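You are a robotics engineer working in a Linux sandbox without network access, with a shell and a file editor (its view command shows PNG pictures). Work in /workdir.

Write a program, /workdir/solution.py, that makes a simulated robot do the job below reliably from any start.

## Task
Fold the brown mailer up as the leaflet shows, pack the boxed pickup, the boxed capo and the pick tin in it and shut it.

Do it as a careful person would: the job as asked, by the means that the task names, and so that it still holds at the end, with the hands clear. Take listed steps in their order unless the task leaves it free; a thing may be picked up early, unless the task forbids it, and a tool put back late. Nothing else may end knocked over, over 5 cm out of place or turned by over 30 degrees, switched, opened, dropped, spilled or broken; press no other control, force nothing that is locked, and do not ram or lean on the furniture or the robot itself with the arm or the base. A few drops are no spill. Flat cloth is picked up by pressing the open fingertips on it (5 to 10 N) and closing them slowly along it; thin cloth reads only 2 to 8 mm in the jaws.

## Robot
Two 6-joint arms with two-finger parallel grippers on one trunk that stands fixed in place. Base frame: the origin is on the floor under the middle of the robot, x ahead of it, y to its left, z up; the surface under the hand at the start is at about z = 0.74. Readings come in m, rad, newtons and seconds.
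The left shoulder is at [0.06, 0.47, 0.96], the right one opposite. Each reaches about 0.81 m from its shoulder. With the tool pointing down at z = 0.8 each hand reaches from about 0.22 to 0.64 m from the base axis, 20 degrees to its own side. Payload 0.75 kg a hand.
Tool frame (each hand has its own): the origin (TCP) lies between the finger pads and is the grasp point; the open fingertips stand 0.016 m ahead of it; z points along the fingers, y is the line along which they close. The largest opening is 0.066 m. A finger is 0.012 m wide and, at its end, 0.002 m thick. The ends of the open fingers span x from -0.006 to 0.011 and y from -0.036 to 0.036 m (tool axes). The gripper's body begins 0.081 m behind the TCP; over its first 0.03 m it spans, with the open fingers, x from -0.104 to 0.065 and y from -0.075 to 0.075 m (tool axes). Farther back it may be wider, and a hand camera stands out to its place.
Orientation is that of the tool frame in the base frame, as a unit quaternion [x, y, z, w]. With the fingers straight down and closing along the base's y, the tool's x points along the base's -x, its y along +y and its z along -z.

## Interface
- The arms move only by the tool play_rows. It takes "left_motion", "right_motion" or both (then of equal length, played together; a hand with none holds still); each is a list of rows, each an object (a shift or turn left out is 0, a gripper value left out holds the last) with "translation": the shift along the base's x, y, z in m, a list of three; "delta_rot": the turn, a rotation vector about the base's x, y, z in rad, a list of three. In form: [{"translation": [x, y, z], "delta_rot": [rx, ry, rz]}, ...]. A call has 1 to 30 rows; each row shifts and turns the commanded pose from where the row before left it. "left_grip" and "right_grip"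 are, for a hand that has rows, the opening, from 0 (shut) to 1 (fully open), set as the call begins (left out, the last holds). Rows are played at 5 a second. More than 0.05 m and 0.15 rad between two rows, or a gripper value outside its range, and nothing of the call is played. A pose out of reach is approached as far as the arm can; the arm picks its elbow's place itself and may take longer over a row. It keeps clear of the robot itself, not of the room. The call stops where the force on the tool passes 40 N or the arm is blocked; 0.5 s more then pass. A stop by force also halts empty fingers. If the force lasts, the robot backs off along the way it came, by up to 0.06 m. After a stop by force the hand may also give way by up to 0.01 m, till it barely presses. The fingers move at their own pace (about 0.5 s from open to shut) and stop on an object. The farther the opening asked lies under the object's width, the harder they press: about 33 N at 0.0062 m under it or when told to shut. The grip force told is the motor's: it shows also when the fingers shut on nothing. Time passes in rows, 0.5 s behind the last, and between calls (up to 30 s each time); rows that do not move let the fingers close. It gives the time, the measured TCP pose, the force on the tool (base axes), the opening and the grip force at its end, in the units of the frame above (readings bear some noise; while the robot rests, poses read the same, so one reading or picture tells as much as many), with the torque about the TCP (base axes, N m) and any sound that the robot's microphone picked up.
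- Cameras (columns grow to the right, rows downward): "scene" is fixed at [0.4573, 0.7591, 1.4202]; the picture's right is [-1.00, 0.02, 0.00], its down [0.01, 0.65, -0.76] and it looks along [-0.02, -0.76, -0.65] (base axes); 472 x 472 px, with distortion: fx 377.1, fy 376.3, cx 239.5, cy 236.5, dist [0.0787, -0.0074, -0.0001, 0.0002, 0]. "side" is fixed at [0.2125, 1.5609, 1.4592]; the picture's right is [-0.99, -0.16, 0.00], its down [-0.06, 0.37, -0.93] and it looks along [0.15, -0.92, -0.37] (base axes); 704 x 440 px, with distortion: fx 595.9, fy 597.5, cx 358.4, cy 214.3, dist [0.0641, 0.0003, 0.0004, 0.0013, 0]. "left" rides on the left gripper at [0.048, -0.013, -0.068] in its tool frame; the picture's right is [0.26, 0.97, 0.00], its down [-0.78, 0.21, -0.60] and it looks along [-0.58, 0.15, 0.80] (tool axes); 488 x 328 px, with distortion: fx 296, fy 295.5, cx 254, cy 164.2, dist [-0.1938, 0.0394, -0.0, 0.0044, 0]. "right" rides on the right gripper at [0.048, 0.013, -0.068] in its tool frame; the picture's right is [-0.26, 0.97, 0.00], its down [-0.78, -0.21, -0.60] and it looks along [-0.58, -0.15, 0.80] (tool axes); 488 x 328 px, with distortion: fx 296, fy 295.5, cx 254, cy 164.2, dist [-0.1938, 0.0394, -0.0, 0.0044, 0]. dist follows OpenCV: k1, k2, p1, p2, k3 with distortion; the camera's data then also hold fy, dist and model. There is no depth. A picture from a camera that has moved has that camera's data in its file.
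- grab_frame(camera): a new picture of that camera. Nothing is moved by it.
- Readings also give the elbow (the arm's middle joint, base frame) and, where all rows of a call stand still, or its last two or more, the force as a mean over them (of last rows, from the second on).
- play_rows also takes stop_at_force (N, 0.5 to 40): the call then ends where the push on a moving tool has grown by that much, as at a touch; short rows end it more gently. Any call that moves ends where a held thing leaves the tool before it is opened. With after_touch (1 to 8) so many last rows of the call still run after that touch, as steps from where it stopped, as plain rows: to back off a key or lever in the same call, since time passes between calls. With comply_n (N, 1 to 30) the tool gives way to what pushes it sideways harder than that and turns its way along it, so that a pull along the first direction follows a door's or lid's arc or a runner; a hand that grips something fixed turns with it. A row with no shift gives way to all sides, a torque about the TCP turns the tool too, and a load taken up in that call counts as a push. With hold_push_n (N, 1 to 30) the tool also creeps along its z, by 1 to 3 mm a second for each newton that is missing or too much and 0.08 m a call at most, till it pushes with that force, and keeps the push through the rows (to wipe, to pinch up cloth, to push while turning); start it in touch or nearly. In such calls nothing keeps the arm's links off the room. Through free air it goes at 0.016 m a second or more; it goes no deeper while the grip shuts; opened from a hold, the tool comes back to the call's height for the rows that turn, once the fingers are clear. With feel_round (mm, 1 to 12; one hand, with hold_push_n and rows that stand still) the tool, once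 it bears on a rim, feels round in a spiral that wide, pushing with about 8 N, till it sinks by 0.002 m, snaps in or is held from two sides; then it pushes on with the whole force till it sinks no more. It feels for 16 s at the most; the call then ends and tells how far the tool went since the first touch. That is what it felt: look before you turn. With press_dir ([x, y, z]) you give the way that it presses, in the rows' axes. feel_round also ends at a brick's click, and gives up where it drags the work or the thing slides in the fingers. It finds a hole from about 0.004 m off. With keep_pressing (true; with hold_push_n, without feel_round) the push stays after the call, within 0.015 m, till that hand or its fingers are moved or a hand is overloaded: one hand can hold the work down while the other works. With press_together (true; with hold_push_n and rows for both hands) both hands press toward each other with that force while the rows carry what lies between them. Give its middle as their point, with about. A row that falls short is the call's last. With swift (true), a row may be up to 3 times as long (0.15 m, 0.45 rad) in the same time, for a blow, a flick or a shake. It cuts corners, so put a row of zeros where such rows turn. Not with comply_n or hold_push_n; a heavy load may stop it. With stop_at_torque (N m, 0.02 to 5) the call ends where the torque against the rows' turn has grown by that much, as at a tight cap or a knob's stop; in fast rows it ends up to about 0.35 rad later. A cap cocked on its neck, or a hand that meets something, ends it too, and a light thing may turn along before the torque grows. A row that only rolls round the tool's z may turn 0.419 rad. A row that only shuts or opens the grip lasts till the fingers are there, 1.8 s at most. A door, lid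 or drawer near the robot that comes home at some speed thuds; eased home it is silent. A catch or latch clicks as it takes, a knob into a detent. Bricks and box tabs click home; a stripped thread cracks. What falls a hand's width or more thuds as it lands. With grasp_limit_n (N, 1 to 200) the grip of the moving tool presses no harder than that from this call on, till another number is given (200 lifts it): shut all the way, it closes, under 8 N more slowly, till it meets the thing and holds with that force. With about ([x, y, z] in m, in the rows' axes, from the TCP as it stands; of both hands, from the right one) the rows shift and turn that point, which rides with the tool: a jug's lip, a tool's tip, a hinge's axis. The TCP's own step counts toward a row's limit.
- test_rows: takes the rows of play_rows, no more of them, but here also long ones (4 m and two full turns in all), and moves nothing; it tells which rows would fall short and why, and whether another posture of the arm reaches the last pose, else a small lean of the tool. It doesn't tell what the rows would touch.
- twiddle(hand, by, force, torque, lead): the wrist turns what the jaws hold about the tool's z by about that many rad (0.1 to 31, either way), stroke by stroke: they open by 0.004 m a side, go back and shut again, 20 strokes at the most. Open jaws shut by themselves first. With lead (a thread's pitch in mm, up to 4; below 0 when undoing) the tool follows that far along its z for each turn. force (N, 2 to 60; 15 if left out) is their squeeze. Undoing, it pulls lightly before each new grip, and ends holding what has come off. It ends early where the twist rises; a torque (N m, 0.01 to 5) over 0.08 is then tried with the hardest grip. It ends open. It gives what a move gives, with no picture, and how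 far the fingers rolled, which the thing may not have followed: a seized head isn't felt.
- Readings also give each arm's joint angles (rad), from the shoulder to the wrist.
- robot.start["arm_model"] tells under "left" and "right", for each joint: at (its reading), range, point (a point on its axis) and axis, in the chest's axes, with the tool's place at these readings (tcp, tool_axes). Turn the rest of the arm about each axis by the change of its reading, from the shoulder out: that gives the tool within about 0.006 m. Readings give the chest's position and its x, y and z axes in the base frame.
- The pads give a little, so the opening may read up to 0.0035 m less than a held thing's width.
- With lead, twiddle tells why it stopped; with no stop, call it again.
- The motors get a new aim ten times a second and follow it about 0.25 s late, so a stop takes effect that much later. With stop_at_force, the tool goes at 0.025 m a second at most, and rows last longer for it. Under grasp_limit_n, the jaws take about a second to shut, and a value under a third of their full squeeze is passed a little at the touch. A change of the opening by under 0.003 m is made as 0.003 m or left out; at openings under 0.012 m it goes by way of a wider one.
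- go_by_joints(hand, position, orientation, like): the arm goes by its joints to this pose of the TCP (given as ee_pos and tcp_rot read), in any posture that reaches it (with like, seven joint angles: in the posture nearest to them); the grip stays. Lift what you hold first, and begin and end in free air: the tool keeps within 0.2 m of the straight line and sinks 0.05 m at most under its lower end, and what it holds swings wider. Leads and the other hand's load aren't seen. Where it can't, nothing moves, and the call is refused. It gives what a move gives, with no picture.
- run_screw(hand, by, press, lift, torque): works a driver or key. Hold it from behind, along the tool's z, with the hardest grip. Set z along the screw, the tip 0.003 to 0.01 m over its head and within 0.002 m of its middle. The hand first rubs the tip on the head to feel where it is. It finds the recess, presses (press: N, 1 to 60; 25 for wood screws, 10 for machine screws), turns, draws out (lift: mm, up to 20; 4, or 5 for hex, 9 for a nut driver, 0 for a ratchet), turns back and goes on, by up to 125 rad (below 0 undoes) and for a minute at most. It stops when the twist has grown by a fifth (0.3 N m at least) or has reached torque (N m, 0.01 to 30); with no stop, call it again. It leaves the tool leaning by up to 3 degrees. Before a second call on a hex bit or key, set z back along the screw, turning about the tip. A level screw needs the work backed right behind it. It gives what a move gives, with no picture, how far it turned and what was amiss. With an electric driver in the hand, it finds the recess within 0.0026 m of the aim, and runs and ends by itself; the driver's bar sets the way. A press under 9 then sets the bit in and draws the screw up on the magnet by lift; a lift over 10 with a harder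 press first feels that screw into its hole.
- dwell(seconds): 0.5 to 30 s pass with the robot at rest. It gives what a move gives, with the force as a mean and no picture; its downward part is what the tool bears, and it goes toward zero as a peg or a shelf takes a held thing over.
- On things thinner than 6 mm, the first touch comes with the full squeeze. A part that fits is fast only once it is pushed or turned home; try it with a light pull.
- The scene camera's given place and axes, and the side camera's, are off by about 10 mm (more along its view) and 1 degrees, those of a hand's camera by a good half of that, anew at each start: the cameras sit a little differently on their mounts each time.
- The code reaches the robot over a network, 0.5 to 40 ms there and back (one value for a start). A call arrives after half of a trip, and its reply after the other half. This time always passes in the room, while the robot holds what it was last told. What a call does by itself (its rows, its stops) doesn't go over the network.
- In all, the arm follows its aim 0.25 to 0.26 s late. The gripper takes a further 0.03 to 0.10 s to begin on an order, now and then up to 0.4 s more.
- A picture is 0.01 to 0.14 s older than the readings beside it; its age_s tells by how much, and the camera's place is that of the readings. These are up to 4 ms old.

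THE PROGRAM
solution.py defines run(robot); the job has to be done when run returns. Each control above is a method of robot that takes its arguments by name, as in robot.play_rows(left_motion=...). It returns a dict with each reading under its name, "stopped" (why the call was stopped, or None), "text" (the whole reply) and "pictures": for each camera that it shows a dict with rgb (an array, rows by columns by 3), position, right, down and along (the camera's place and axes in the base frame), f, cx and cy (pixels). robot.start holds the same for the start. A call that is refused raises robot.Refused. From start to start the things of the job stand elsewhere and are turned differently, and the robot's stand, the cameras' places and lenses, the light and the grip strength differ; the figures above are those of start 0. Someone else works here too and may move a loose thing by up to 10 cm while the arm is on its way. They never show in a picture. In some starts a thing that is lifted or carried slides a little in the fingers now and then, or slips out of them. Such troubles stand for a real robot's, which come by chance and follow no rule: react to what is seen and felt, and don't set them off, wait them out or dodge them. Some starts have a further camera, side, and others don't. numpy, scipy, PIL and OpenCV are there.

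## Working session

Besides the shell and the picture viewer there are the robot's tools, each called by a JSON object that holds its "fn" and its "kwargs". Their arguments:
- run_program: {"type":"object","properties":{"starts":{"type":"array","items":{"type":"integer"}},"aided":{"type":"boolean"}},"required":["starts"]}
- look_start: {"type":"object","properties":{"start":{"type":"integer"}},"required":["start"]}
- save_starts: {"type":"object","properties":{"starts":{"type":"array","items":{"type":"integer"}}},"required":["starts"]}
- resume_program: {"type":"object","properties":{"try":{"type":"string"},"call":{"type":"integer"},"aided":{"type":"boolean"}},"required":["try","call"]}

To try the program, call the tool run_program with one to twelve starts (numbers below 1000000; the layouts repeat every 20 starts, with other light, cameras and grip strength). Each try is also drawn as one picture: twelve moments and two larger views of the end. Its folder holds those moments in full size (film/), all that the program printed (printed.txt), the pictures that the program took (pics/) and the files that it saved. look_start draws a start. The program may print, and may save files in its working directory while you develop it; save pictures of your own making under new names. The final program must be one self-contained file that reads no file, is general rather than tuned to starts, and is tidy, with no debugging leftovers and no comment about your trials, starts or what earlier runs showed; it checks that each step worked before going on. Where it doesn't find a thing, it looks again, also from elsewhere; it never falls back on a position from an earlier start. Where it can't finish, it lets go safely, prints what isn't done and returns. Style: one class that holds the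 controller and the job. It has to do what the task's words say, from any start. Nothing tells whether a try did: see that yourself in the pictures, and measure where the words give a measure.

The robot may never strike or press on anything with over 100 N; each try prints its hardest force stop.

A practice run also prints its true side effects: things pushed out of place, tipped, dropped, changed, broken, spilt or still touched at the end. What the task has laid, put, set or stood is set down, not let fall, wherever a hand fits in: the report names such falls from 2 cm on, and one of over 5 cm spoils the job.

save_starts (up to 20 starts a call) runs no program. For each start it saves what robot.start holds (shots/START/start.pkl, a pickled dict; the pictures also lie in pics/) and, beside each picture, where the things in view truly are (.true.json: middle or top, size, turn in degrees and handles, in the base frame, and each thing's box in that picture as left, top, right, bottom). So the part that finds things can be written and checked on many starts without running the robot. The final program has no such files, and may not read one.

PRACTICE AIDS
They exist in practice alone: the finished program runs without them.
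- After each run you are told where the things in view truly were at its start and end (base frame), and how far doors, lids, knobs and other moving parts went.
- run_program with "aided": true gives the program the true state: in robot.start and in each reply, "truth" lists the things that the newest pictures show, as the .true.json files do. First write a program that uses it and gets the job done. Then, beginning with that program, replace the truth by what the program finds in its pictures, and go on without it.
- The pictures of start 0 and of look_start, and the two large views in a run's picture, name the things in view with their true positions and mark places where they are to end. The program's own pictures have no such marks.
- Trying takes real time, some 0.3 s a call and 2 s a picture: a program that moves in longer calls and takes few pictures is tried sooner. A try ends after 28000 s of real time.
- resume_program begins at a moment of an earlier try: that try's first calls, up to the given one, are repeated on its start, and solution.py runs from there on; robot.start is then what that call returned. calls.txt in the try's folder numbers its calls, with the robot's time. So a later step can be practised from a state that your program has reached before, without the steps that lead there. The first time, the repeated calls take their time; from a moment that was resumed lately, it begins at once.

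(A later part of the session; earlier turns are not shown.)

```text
truly, at the start (base frame, m): brown mailer middle [0.264, 0.215, 0.741], turned -62.0 degrees; boxed pickup middle [0.297, -0.226, 0.76], turned -60.0 degrees; brown mailer inside top [0.267, 0.217, 0.743], turned -62.0 degrees; boxed capo middle [0.43, -0.149, 0.758], turned -60.0 degrees; pick tin middle [0.363, -0.188, 0.757], turned -60.0 degrees; red goods board middle [0.362, -0.189, 0.744], turned -60.0 degrees; brown mailer right inner wall middle [0.364, 0.027, 0.741], turned to 0.0 degrees (shut 90.0, open 0.0); brown mailer right outer wall middle [0.329, 0.093, 0.741], turned to 0.0 degrees (shut 90.0, open 0.0); brown mailer right wall top middle [0.347, 0.06, 0.741], turned to 0.0 degrees (shut 90.0, open 0.0); brown mailer right back ear middle [0.408, 0.147, 0.741], turned to 0.0 degrees (shut 90.0, open 0.0); brown mailer right front ear middle [0.241, 0.058, 0.741], turned to -0.0 degrees (shut 90.0, open 0.0); orange jack plug middle [0.552, -0.146, 0.756], turned -179.0 degrees; brown mailer back wall middle [0.349, 0.26, 0.741], turned to -0.0 degrees (shut 90.0, open 0.0); brown mailer front wall middle [0.179, 0.17, 0.741], turned to 0.0 degrees (shut 90.0, open 0.0); orange jack plug middle [0.586, -0.146, 0.756], turned -180.0 degrees; brown mailer right lid wing middle [0.488, 0.201, 0.741], turned to 0.0 degrees (shut 90.0, open 0.0)
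truly, at the end (base frame, m): brown mailer middle [0.385, 0.133, 0.741], turned -89.0 degrees; boxed pickup middle [0.39, 0.127, 0.754], turned -179.0 degrees; brown mailer inside top [0.389, 0.133, 0.743], turned -89.0 degrees; boxed capo middle [0.395, 0.074, 0.752], turned 179.0 degrees; pick tin middle [0.385, 0.186, 0.751], turned -179.0 degrees; brown mailer left wall top middle [0.383, 0.233, 0.811], turned to 80.7 degrees (shut 90.0, open 0.0); red goods board middle [0.356, -0.192, 0.744], turned -60.0 degrees; brown mailer left outer wall middle [0.383, 0.237, 0.776], turned to 89.7 degrees (shut 90.0, open 0.0); brown mailer left inner wall middle [0.384, 0.23, 0.778], turned to 98.7 degrees (shut 90.0, open 0.0); brown mailer left lid wing middle [0.384, 0.223, 0.782], turned to 94.9 degrees (shut 90.0, open 0.0); brown mailer left back ear middle [0.417, 0.234, 0.774], turned to 89.6 degrees (shut 90.0, open 0.0); orange patch cord middle [0.569, -0.264, 0.752]; orange jack plug middle [0.552, -0.146, 0.756], turned -179.0 degrees; brown mailer lid middle [0.385, 0.133, 0.808], turned to 91.1 degrees (shut 90.0, open 0.0); brown mailer front wall middle [0.323, 0.132, 0.776], turned to 89.2 degrees (shut 90.0, open 0.0); brown mailer tuck flap middle [0.326, 0.132, 0.775], turned to 88.5 degrees (shut 90.0, open 0.0)
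truly, parts that move: brown mailer right inner wall turns from 90 (shut) to 0 (open) degrees: 0 at the start, -0.1 to 111.3 on the way, 94.3 at the end; brown mailer right outer wall turns from 90 (shut) to 0 (open) degrees: 0 at the start, 0 to 90.3 on the way, 89.6 at the end; brown mailer right wall top turns from 90 (shut) to 0 (open) degrees: 0 at the start, -0.1 to 155.9 on the way, 85.1 at the end; brown mailer right back ear turns from 90 (shut) to 0 (open) degrees: 0 at the start, 0 to 150.7 on the way, 89.6 at the end; brown mailer right front ear turns from 90 (shut) to 0 (open) degrees: -0 at the start, -29.5 to 146.5 on the way, 89.5 at the end; brown mailer back wall turns from 90 (shut) to 0 (open) degrees: -0 at the start, -0.5 to 92.2 on the way, 91.1 at the end; brown mailer front wall turns from 90 (shut) to 0 (open) degrees: 0 at the start, 0 to 147.5 on the way, 89.2 at the end; brown mailer right lid wing turns from 90 (shut) to 0 (open) degrees: 0 at the start, -2.5 to 166.1 on the way, 97.7 at the end
The mailer is folded, packed and shut.

start 816: the program ran to its end; ended at 1851 s after 1017 calls; force stops 0; side effects: none; picture: runs/076_start816/film.png
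truly, at the start (base frame, m): brown mailer middle [0.352, 0.249, 0.741], turned -74.0 degrees; boxed pickup middle [0.449, -0.235, 0.76], turned 14.0 degrees; brown mailer inside top [0.356, 0.25, 0.743], turned -74.0 degrees; boxed capo middle [0.411, -0.085, 0.758], turned 14.0 degrees; pick tin middle [0.43, -0.16, 0.757], turned 14.0 degrees; red goods board middle [0.431, -0.162, 0.744], turned 14.0 degrees; brown mailer right inner wall middle [0.411, 0.044, 0.741], turned to 0.0 degrees (shut 90.0, open 0.0); brown mailer right wall top middle [0.401, 0.08, 0.741], turned to 0.0 degrees (shut 90.0, open 0.0); brown mailer back wall middle [0.445, 0.275, 0.741], turned to -0.0 degrees (shut 90.0, open 0.0); brown mailer right front ear middle [0.296, 0.1, 0.741], turned to -0.0 degrees (shut 90.0, open 0.0); brown mailer left back ear middle [0.408, 0.397, 0.741], turned to 0.0 degrees (shut 90.0, open 0.0); brown mailer lid middle [0.536, 0.301, 0.741], turned to -0.0 degrees (shut 90.0, open 0.0); brown mailer right outer wall middle [0.39, 0.116, 0.741], turned to 0.0 degrees (shut 90.0, open 0.0); brown mailer left lid wing middle [0.504, 0.414, 0.741], turned to 0.0 degrees (shut 90.0, open 0.0); brown mailer left outer wall middle [0.315, 0.381, 0.741], turned to 0.0 degrees (shut 90.0, open 0.0); brown mailer right back ear middle [0.479, 0.152, 0.741], turned to 0.0 degrees (shut 90.0, open 0.0)
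truly, at the end (base frame, m): brown mailer middle [0.385, 0.129, 0.741], turned -90.0 degrees; boxed pickup middle [0.381, 0.123, 0.754], turned 176.0 degrees; brown mailer inside top [0.389, 0.129, 0.743], turned -90.0 degrees; boxed capo middle [0.389, 0.07, 0.752], turned 0.0 degrees; pick tin middle [0.382, 0.185, 0.751], turned 5.0 degrees; brown mailer left wall top middle [0.385, 0.229, 0.811], turned to 81.0 degrees (shut 90.0, open 0.0); brown mailer left outer wall middle [0.385, 0.233, 0.776], turned to 89.7 degrees (shut 90.0, open 0.0); brown mailer left front ear middle [0.35, 0.229, 0.775], turned to 89.6 degrees (shut 90.0, open 0.0); brown mailer left inner wall middle [0.385, 0.226, 0.778], turned to 98.3 degrees (shut 90.0, open 0.0); red goods board middle [0.431, -0.162, 0.744], turned 14.0 degrees; brown mailer left lid wing middle [0.386, 0.218, 0.783], turned to 97.6 degrees (shut 90.0, open 0.0); brown mailer left back ear middle [0.418, 0.23, 0.774], turned to 89.6 degrees (shut 90.0, open 0.0); brown mailer lid middle [0.386, 0.129, 0.808], turned to 91.1 degrees (shut 90.0, open 0.0); brown mailer front wall middle [0.323, 0.129, 0.776], turned to 89.2 degrees (shut 90.0, open 0.0); brown mailer tuck flap middle [0.326, 0.129, 0.775], turned to 88.5 degrees (shut 90.0, open 0.0); orange patch cord middle [0.619, -0.264, 0.752]
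truly, parts that move: brown mailer right inner wall turns from 90 (shut) to 0 (open) degrees: 0 at the start, 0 to 110.5 on the way, 93.1 at the end; brown mailer right wall top turns from 90 (shut) to 0 (open) degrees: 0 at the start, 0 to 155.8 on the way, 86.4 at the end; brown mailer back wall turns from 90 (shut) to 0 (open) degrees: -0 at the start, -0.5 to 92.2 on the way, 91.1 at the end; brown mailer right front ear turns from 90 (shut) to 0 (open) degrees: -0 at the start, -29 to 146.8 on the way, 89.5 at the end; brown mailer left back ear turns from 90 (shut) to 0 (open) degrees: 0 at the start, 0 to 153.3 on the way, 89.6 at the end; brown mailer lid turns from 90 (shut) to 0 (open) degrees: -0 at the start, -2.5 to 91.1 on the way, 91.1 at the end; brown mailer right outer wall turns from 90 (shut) to 0 (open) degrees: 0 at the start, 0 to 90.3 on the way, 89.6 at the end; brown mailer left lid wing turns from 90 (shut) to 0 (open) degrees: 0 at the start, 0 to 164.2 on the way, 97.6 at the end
The mailer is folded, packed and shut.

start 817: the program ran to its end; ended at 1685 s after 939 calls; force stops 0; side effects: none; picture: runs/076_start817/film.png
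truly, at the start (base frame, m): brown mailer middle [0.344, 0.147, 0.741], turned -72.0 degrees; boxed pickup middle [0.454, -0.25, 0.76], turned 92.0 degrees; brown mailer inside top [0.348, 0.148, 0.743], turned -72.0 degrees; boxed capo middle [0.3, -0.256, 0.758], turned 92.0 degrees; pick tin middle [0.377, -0.253, 0.757], turned 92.0 degrees; orange jack plug middle [0.602, -0.246, 0.756], turned -179.0 degrees; orange patch cord middle [0.619, -0.364, 0.752]; red goods board middle [0.379, -0.253, 0.744], turned 92.0 degrees; orange jack plug middle [0.636, -0.246, 0.756], turned -180.0 degrees; blue jack plug middle [0.676, -0.246, 0.756], turned -2.0 degrees; blue patch cord middle [0.693, -0.364, 0.752]; brown mailer right front ear middle [0.294, -0.004, 0.741], turned to -0.0 degrees (shut 90.0, open 0.0); brown mailer front wall middle [0.253, 0.117, 0.741], turned to 0.0 degrees (shut 90.0, open 0.0); blue jack plug middle [0.71, -0.246, 0.756], turned -179.0 degrees; brown mailer right outer wall middle [0.387, 0.016, 0.741], turned to 0.0 degrees (shut 90.0, open 0.0); brown mailer right wall top middle [0.399, -0.02, 0.741], turned to 0.0 degrees (shut 90.0, open 0.0)
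truly, at the end (base frame, m): brown mailer middle [0.394, 0.127, 0.741], turned -91.0 degrees; boxed pickup middle [0.395, 0.118, 0.754], turned -4.0 degrees; brown mailer inside top [0.398, 0.127, 0.743], turned -91.0 degrees; boxed capo middle [0.395, 0.068, 0.752], turned -1.0 degrees; pick tin middle [0.396, 0.179, 0.751], turned 180.0 degrees; red goods board middle [0.379, -0.253, 0.744], turned 92.0 degrees; brown mailer left wall top middle [0.395, 0.227, 0.811], turned to 82.8 degrees (shut 90.0, open 0.0); brown mailer left outer wall middle [0.395, 0.23, 0.776], turned to 89.6 degrees (shut 90.0, open 0.0); brown mailer left front ear middle [0.361, 0.227, 0.775], turned to 89.5 degrees (shut 90.0, open 0.0); brown mailer left inner wall middle [0.395, 0.223, 0.777], turned to 96.5 degrees (shut 90.0, open 0.0); brown mailer left lid wing middle [0.396, 0.216, 0.782], turned to 95.4 degrees (shut 90.0, open 0.0); brown mailer left back ear middle [0.429, 0.226, 0.774], turned to 89.6 degrees (shut 90.0, open 0.0); brown mailer lid middle [0.394, 0.127, 0.808], turned to 91.1 degrees (shut 90.0, open 0.0); orange jack plug middle [0.602, -0.246, 0.756], turned -179.0 degrees; brown mailer front wall middle [0.332, 0.128, 0.776], turned to 89.2 degrees (shut 90.0, open 0.0); brown mailer tuck flap middle [0.335, 0.128, 0.775], turned to 88.5 degrees (shut 90.0, open 0.0)
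truly, parts that move: brown mailer right front ear turns from 90 (shut) to 0 (open) degrees: -0 at the start, -27.9 to 146.2 on the way, 89.5 at the end; brown mailer front wall turns from 90 (shut) to 0 (open) degrees: 0 at the start, 0 to 146.5 on the way, 89.2 at the end; brown mailer right outer wall turns from 90 (shut) to 0 (open) degrees: 0 at the start, 0 to 90.3 on the way, 89.6 at the end; brown mailer right wall top turns from 90 (shut) to 0 (open) degrees: 0 at the start, 0 to 156.3 on the way, 85.5 at the end; brown mailer left outer wall turns from 90 (shut) to 0 (open) degrees: 0 at the start, -0.1 to 90.4 on the way, 89.6 at the end; brown mailer left wall top turns from 90 (shut) to 0 (open) degrees: 0 at the start, 0 to 156 on the way, 82.8 at the end; brown mailer left back ear turns from 90 (shut) to 0 (open) degrees: 0 at the start, 0 to 154.3 on the way, 89.6 at the end; brown mailer left inner wall turns from 90 (shut) to 0 (open) degrees: 0 at the start, 0 to 108.4 on the way, 96.5 at the end
The mailer is folded, packed and shut.

start 818: the program ran to its end; ended at 1750 s after 964 calls; force stops 0; side effects: none; picture: runs/076_start818/film.png
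truly, at the start (base frame, m): brown mailer middle [0.353, 0.311, 0.741], turned -102.0 degrees; boxed pickup middle [0.402, -0.142, 0.76], turned 80.0 degrees; brown mailer inside top [0.357, 0.31, 0.743], turned -102.0 degrees; boxed capo middle [0.25, -0.116, 0.758], turned 80.0 degrees; pick tin middle [0.326, -0.129, 0.757], turned 80.0 degrees; red goods board middle [0.328, -0.129, 0.744], turned 80.0 degrees; brown mailer right inner wall middle [0.308, 0.103, 0.741], turned to 0.0 degrees (shut 90.0, open 0.0); brown mailer right outer wall middle [0.324, 0.176, 0.741], turned to 0.0 degrees (shut 90.0, open 0.0); brown mailer right wall top middle [0.316, 0.139, 0.741], turned to 0.0 degrees (shut 90.0, open 0.0); brown mailer right front ear middle [0.234, 0.206, 0.741], turned to -0.0 degrees (shut 90.0, open 0.0); brown mailer right back ear middle [0.419, 0.167, 0.741], turned to 0.0 degrees (shut 90.0, open 0.0); brown mailer front wall middle [0.259, 0.331, 0.741], turned to 0.0 degrees (shut 90.0, open 0.0); brown mailer back wall middle [0.447, 0.291, 0.741], turned to -0.0 degrees (shut 90.0, open 0.0); orange jack plug middle [0.602, -0.096, 0.756], turned -179.0 degrees; brown mailer right lid wing middle [0.515, 0.156, 0.741], turned to 0.0 degrees (shut 90.0, open 0.0); brown mailer lid middle [0.539, 0.271, 0.741], turned to -0.0 degrees (shut 90.0, open 0.0)
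truly, at the end (base frame, m): brown mailer middle [0.381, 0.129, 0.741], turned -91.0 degrees; boxed pickup middle [0.388, 0.125, 0.754], turned 2.0 degrees; brown mailer inside top [0.385, 0.129, 0.743], turned -91.0 degrees; boxed capo middle [0.382, 0.074, 0.752], turned 179.0 degrees; pick tin middle [0.379, 0.186, 0.751], turned -178.0 degrees; brown mailer left wall top middle [0.382, 0.229, 0.811], turned to 81.4 degrees (shut 90.0, open 0.0); brown mailer left outer wall middle [0.382, 0.233, 0.776], turned to 89.7 degrees (shut 90.0, open 0.0); brown mailer left front ear middle [0.348, 0.23, 0.775], turned to 89.6 degrees (shut 90.0, open 0.0); brown mailer left inner wall middle [0.382, 0.226, 0.778], turned to 97.9 degrees (shut 90.0, open 0.0); brown mailer left lid wing middle [0.383, 0.218, 0.783], turned to 97.1 degrees (shut 90.0, open 0.0); brown mailer left back ear middle [0.415, 0.229, 0.774], turned to 89.6 degrees (shut 90.0, open 0.0); red goods board middle [0.328, -0.129, 0.744], turned 80.0 degrees; brown mailer lid middle [0.381, 0.129, 0.808], turned to 91.1 degrees (shut 90.0, open 0.0); brown mailer front wall middle [0.319, 0.13, 0.776], turned to 89.2 degrees (shut 90.0, open 0.0); brown mailer tuck flap middle [0.322, 0.13, 0.775], turned to 88.5 degrees (shut 90.0, open 0.0); brown mailer back wall middle [0.442, 0.128, 0.776], turned to 91.1 degrees (shut 90.0, open 0.0)
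truly, parts that move: brown mailer right inner wall turns from 90 (shut) to 0 (open) degrees: 0 at the start, 0 to 110.6 on the way, 93.9 at the end; brown mailer right outer wall turns from 90 (shut) to 0 (open) degrees: 0 at the start, 0 to 90.3 on the way, 89.6 at the end; brown mailer right wall top turns from 90 (shut) to 0 (open) degrees: 0 at the start, 0 to 149.4 on the way, 85.5 at the end; brown mailer right front ear turns from 90 (shut) to 0 (open) degrees: -0 at the start, -30 to 148.6 on the way, 89.5 at the end; brown mailer right back ear turns from 90 (shut) to 0 (open) degrees: 0 at the start, 0 to 153.3 on the way, 89.6 at the end; brown mailer front wall turns from 90 (shut) to 0 (open) degrees: 0 at the start, 0 to 147.6 on the way, 89.2 at the end; brown mailer back wall turns from 90 (shut) to 0 (open) degrees: -0 at the start, -0.5 to 92.2 on the way, 91.1 at the end; brown mailer right lid wing turns from 90 (shut) to 0 (open) degrees: 0 at the start, -2.5 to 164.8 on the way, 97.7 at the end
Trouble in packing the boxed capo: the arm was stopped: stopped in row 4 (right hand): the held thing left the tool; the commanded pose is now the measured one.
The mailer is folded, packed and shut.
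```

```bash
cd /workdir; cmp solution.py final_076.py && echo same; ls runs/076_start811 runs/076_start811/film | tr '\n' ' '; ls runs/076_start811/pics | wc -l; head -3 runs/076_start811/calls.txt; for d in runs/076_start*; do echo -n "${d: -3} $(stat -c %y $d | cut -c12-16)  "; done
```

```text
same
runs/076_start811: calls.txt film film.png pics printed.txt solution.py  runs/076_start811/film: 00_0s.png 01_84s.png 02_140s.png 03_285s.png 04_564s.png 05_773s.png 06_1076s.png 07_1324s.png 08_1809s.png 09_2473s.png 10_2744s.png 11_3103s.png 290
1 1.4 s go_by_joints
2 2.7 s go_by_joints
3 8.3 s play_rows
800 10:17  802 10:22  804 10:22  805 10:23  806 10:26  809 10:19  811 11:07  813 10:21  815 10:19  816 10:24  817 10:18  818 10:18  
```

View /workdir/runs/076_start811/film.png

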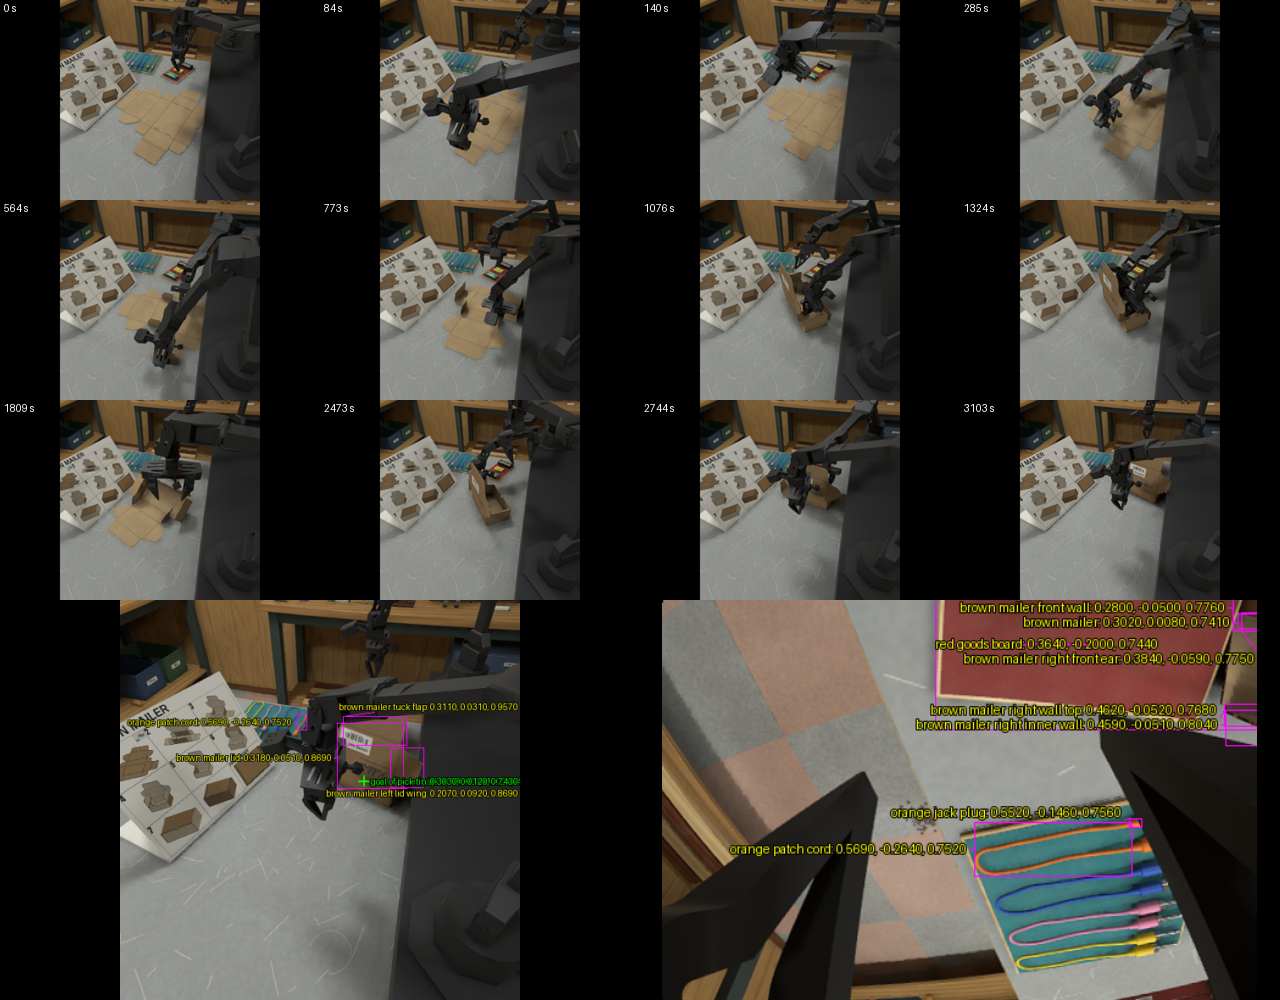

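View /workdir/runs/076_start818/film.png

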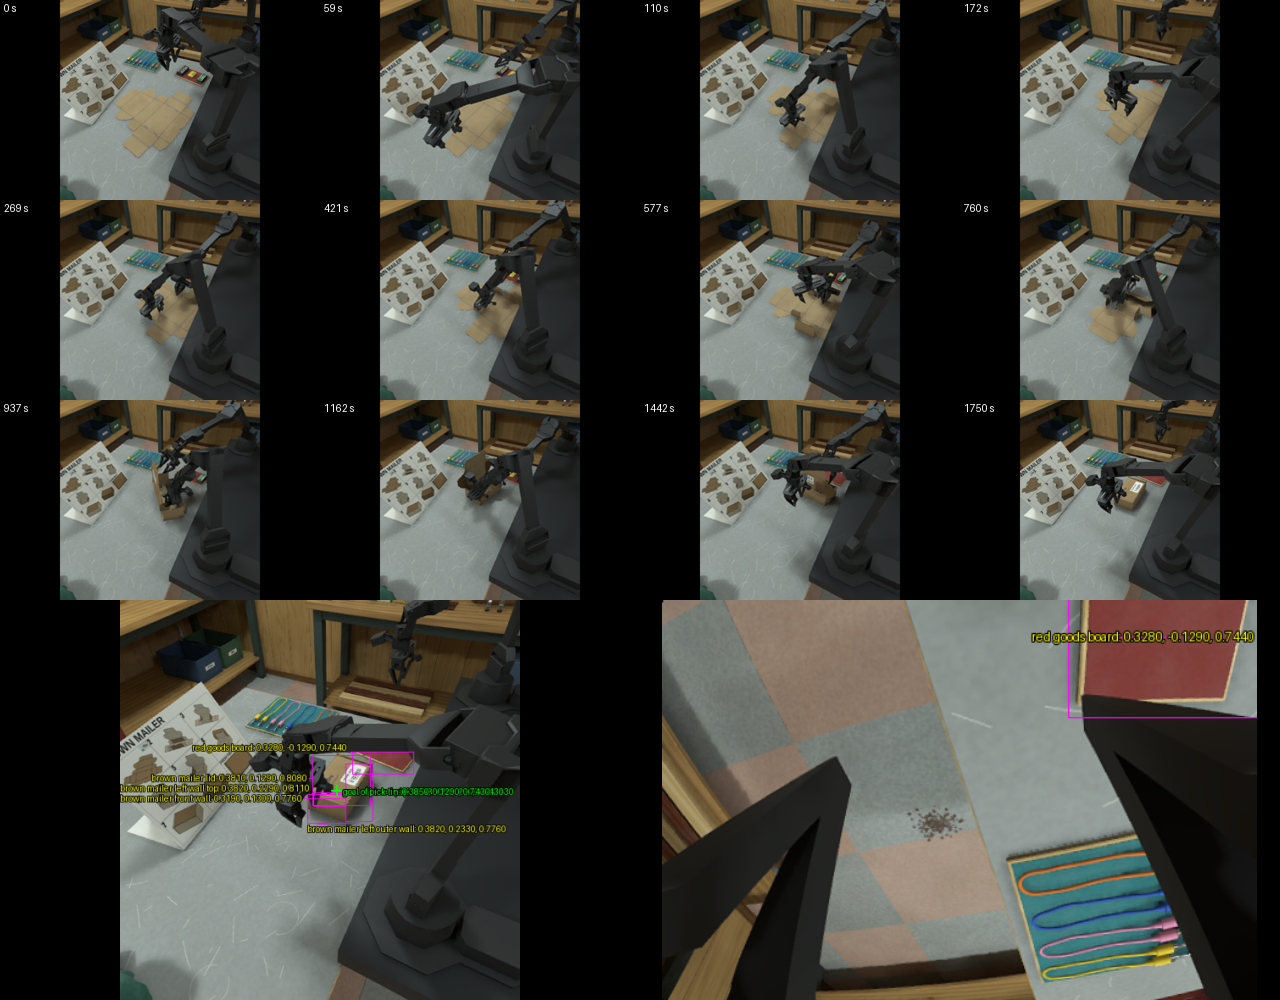

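```bash
cd /workdir && cmp solution.py final_076.py && echo same && wc -l solution.py && python tmp/lint.py; python -c "import ast;ast.parse(open('solution.py').read());print('parses')"; grep -n -i -E "DEV|truth|open\(|np\.load|imread|imwrite|pickle|start [0-9]|trial" solution.py | head -20; grep -c "^class " solution.py
```

```text
same
1754 solution.py
once: ['__init__', 'numpy']
missing attrs: set()
1755 lines; longest 141 17
parses
617:        trial = detour
619:            trial[:, 2] = np.maximum(trial[:, 2], 0)
621:                                       for corner, by in zip(corners, trial)), pose)
623:            if crowding + (trial ** 2).sum() / 2000 < least:
624:                least, detour, way = crowding + (trial ** 2).sum() / 2000, trial, poses
627:            trial = detour + random.normal(0, random.choice((12, 30)), (2, 6)) * (random.random((2, 6)) < 0.5)
1455:    def reopen(self, hand):
1683:            self.reopen('left')
2
```

```bash
cd /workdir && ls -d */ | tail -30; ls -d tries/* 2>/dev/null | tail -20
```

```text
d2/
dev/
pics/
runs/
shots/
src/
src_bak1/
src_bak2/
src_bak3/
src_bak4/
src_bak5/
src_bak6/
src_bak7/
src_bak8/
src_bak9/
src_try074/
start0/
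tmp/
```

```bash
cd /workdir && grep -n -A4 "^class " solution.py; sed -n 1,40p solution.py; sed -n 1640,1754p solution.py
```

```text
54:class Trouble(Exception):
55-    """A step did not work."""
56-
57-
58-def unit(v):
--
379:class MailerPacker:
380-    """The controller of both arms, and the job."""
381-
382-    def __init__(self, robot):
383-        self.robot = robot
"""Fold a roll-end mailer from its flat blank, pack three goods in it and shut it.

Lengths are in mm and angles in degrees, but joint angles in rad. A pose is a 4 x 4 matrix; a hand's
pose has the tool's axes and its origin between the fingertips. The mailer's frame lies on the table
under the middle of its floor, with y toward the lid.
"""
import contextlib
import functools
import itertools
import re

import cv2
import numpy as np
from scipy.ndimage import map_coordinates
from scipy.optimize import least_squares
from scipy.spatial import cKDTree
from scipy.spatial.transform import Rotation

X, Y, UP = np.eye(3)
HANDS = ('left', 'right')
SIDE = {'left': -1, 'right': 1}
OTHER = {'left': 'right', 'right': 'left'}
TABLE = 740.0
OPEN = 66.0
EDGE_TILT = 7
PACK_SLANT = 19
SHUT_SLANT = 12
BOARD = 9.0
SPRING_BACK = 0.57
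TRIES = 6

# Where the mailer has to lie for the hands to reach each part of it: x, y and turn.
FLAT_SPOT = 277, 210, -106
HOOK_SPOT = 293, 228, -93
INLAND_SPOT = 322, 226, -97
TURNING_SPOT = 345, 205, -52
FRONT_SPOT = 366, 146, -8
BACK_SPOT = 390, 126, -7
RIGHT_EAR_SPOT = 322, 180, -76
RIGHT_WALL_SPOT = 406, 150, -52
        self.look('right')

    def pack(self, name):
        if not self.lies_at(PACK_SPOT):
            self.bring_by_wall(PACK_SPOT)
            self.let_go('right', 30, 70)
        self.park('left')
        item, size = self.find_good(name)
        if (abs(spot_of(inverse(self.box) @ item)[:2]) < (85, 35)).all():
            return
        self.pick(name, item, size)
        self.place(name, size)
        if not self.lies_packed(name):
            raise Trouble(f'the {name} is not in its place')

    def tuck_flap(self):
        self.look('right')
        if not self.lies_at(SHUT_SPOT):
            self.bring_by_wall(SHUT_SPOT)
            self.let_go('right', 30, 60)
        self.steady('right')
        self.swing('left', 'tuck', TUCK_GRIP, 112, 5, rest=58)

    def steady(self, hand):
        """Hold the mailer by its front wall, and look with the other hand."""
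        if hand not in self.pinching:
            self.park(OTHER[hand])
            self.hold_front(hand, *{'left': (-5, 18), 'right': (25, 28)}[hand])
            self.move(hand, push=-5 * UP, least=2)
            self.look(OTHER[hand], steady=True)

    def wing(self, hand):
        self.steady(OTHER[hand])
        self.fold_wing(hand)
        self.let_go(OTHER[hand], 30, 32)

    def lid(self):
        """Shut the lid; if it stands half shut with its flap out, bend it back first."""
        self.park('right')
        self.unsure.add('lid')
        self.look('left', steady=True)
        if 20 < self.folds['lid'] < 66:
            self.folds['tuck'] = 56
            self.reopen('left')
            self.look('left')
        if self.folds['lid'] < 66:
            self.tuck_in('left')
        else:
            self.travel('left', self.over_lid(self.lid_points(65, 90)[1], 12, 1, OPEN), height=150, grip=OPEN)
        home = self.press_lid('left')
        self.see_lid('left')
        if not home or self.folds['lid'] < 75:
            raise Trouble('the lid does not stay down')

    def steps(self):
        return {
            'finding the blank': self.survey,
            'folding the left back ear': self.left_back_ear,
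            'folding the right back ear': self.right_back_ear,
            'creasing the left side wall': self.left_hook,
            'creasing the right side wall': self.right_hook,
            'folding the front wall': self.front_wall,
            'creasing the back wall': self.back_wall,
            'folding the right front ear': self.right_front_ear,
            'rolling the right side wall': self.right_side,
            'folding the left front ear': self.left_front_ear,
            'rolling the left side wall': self.left_side,
            **{f'packing the {name}': functools.partial(self.pack, name) for name in GOODS},
            'folding the tuck flap': self.tuck_flap,
            'folding the left wing': functools.partial(self.wing, 'left'),
            'folding the right wing': functools.partial(self.wing, 'right'),
            'shutting the lid': self.lid}

    def clear_hands(self):
        """Put back what the right hand carries, let go of the mailer and take both hands out of the way."""
        self.wait(1.5)
        if self.picked and abs(self.width('right') - self.picked[1]) < 6:
            self.travel('right', shift(40 * UP) @ self.picked[0], height=115)
            self.set_down(self.picked[0])
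        self.picked = None
        for hand in sorted(HANDS, key=lambda hand: hand in self.pinching or self.push[hand].any()):
            if self.goal[hand][2, 3] < TABLE + 260:
                self.let_go(hand, min(self.width(hand) + 24, OPEN), 60)
            self.park(hand)
        if self.folds['right inner'] < 45 and ('back' in self.unsure or self.folds['back'] > 4):
            self.unsure |= {'floor', 'back'}

    def succeeds(self, what, step):
        """Do a step; after a failure, see how things lie and try it again."""
        for attempt in range(TRIES):
            try:
                if attempt:
                    self.clear_hands()
                    if step != self.survey:
                        self.look('left')
                step()
                return True
            except (Trouble, ValueError, self.robot.Refused) as trouble:
                print(f'Trouble in {what}: {trouble}.')
        return False

    def run(self):
        for hand in HANDS:
            self.go_home(hand)
        left = self.steps()
        for what, step in self.steps().items():
            if not self.succeeds(what, step):
                break
            del left[what]
        self.succeeds('taking the hands away', self.clear_hands)
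        print('Not done: ' + ', '.join(left) + '.' if left else 'The mailer is folded, packed and shut.')


def run(robot):
    MailerPacker(robot).run()
```

```bash
cd /workdir && for d in runs/076_*; do echo "== $d"; grep -v '^$' $d/printed.txt | cut -c1-220 | head -14; done; ls runs | tail -14; grep -n -i "shove\|out of reach" solution.py
```

```text
== runs/076_start800
The mailer is folded, packed and shut.
== runs/076_start802
Trouble in packing the boxed pickup: the boxed pickup was out of reach.
Trouble in packing the boxed pickup: something is in the way beside the boxed pickup.
The mailer is folded, packed and shut.
== runs/076_start804
The mailer is folded, packed and shut.
== runs/076_start805
Trouble in folding the left front ear: the arm was stopped: stopped in row 24 (left hand): the arm was blocked; the commanded pose is now the measured one.
The mailer is folded, packed and shut.
== runs/076_start806
Trouble in creasing the right side wall: the edge did not come up.
Trouble in creasing the right side wall: the right top panel stands at 6 degrees.
The mailer is folded, packed and shut.
== runs/076_start809
The mailer is folded, packed and shut.
== runs/076_start811
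Trouble in rolling the right side wall: the inner wall did not come home.
Trouble in rolling the right side wall: the inner wall did not come home.
Trouble in rolling the left side wall: the mailer is not to be seen.
Trouble in packing the boxed pickup: the right hand cannot reach [475.  81. 784.].
Trouble in folding the tuck flap: the right hand cannot reach [443. 103. 784.].
Trouble in folding the tuck flap: the right hand missed the card.
Trouble in folding the tuck flap: the mailer is not to be seen.
Trouble in folding the tuck flap: the mailer is not to be seen.
Trouble in folding the tuck flap: the mailer is not to be seen.
Trouble in folding the tuck flap: the mailer is not to be seen.
Not done: folding the tuck flap, folding the left wing, folding the right wing, shutting the lid.
== runs/076_start813
Trouble in creasing the right side wall: the right top panel stands at 4 degrees.
The mailer is folded, packed and shut.
== runs/076_start815
The mailer is folded, packed and shut.
== runs/076_start816
The mailer is folded, packed and shut.
== runs/076_start817
The mailer is folded, packed and shut.
== runs/076_start818
Trouble in packing the boxed capo: the arm was stopped: stopped in row 4 (right hand): the held thing left the tool; the commanded pose is now the measured one.
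The mailer is folded, packed and shut.
075_start700
075_start708
076_start800
076_start802
076_start804
076_start805
076_start806
076_start809
076_start811
076_start813
076_start815
076_start816
076_start817
076_start818
413:        """The joint angles for poses of the fingertips; the elbow's is negative out of reach."""
1102:            raise Trouble('the blank is out of reach')
1326:    def shove(self, top, by):
1341:            self.shove(beside[side, taken[side]].mean(0), (side - 0.5) * 40 * item[:3, 1])
1346:            self.shove(apply(item, size[2] * UP), 30 * unit((self.shoulder['right'] - item[:3, 3]) * (1, 1, 0)))
1347:            raise Trouble(f'the {name} was out of reach')
```

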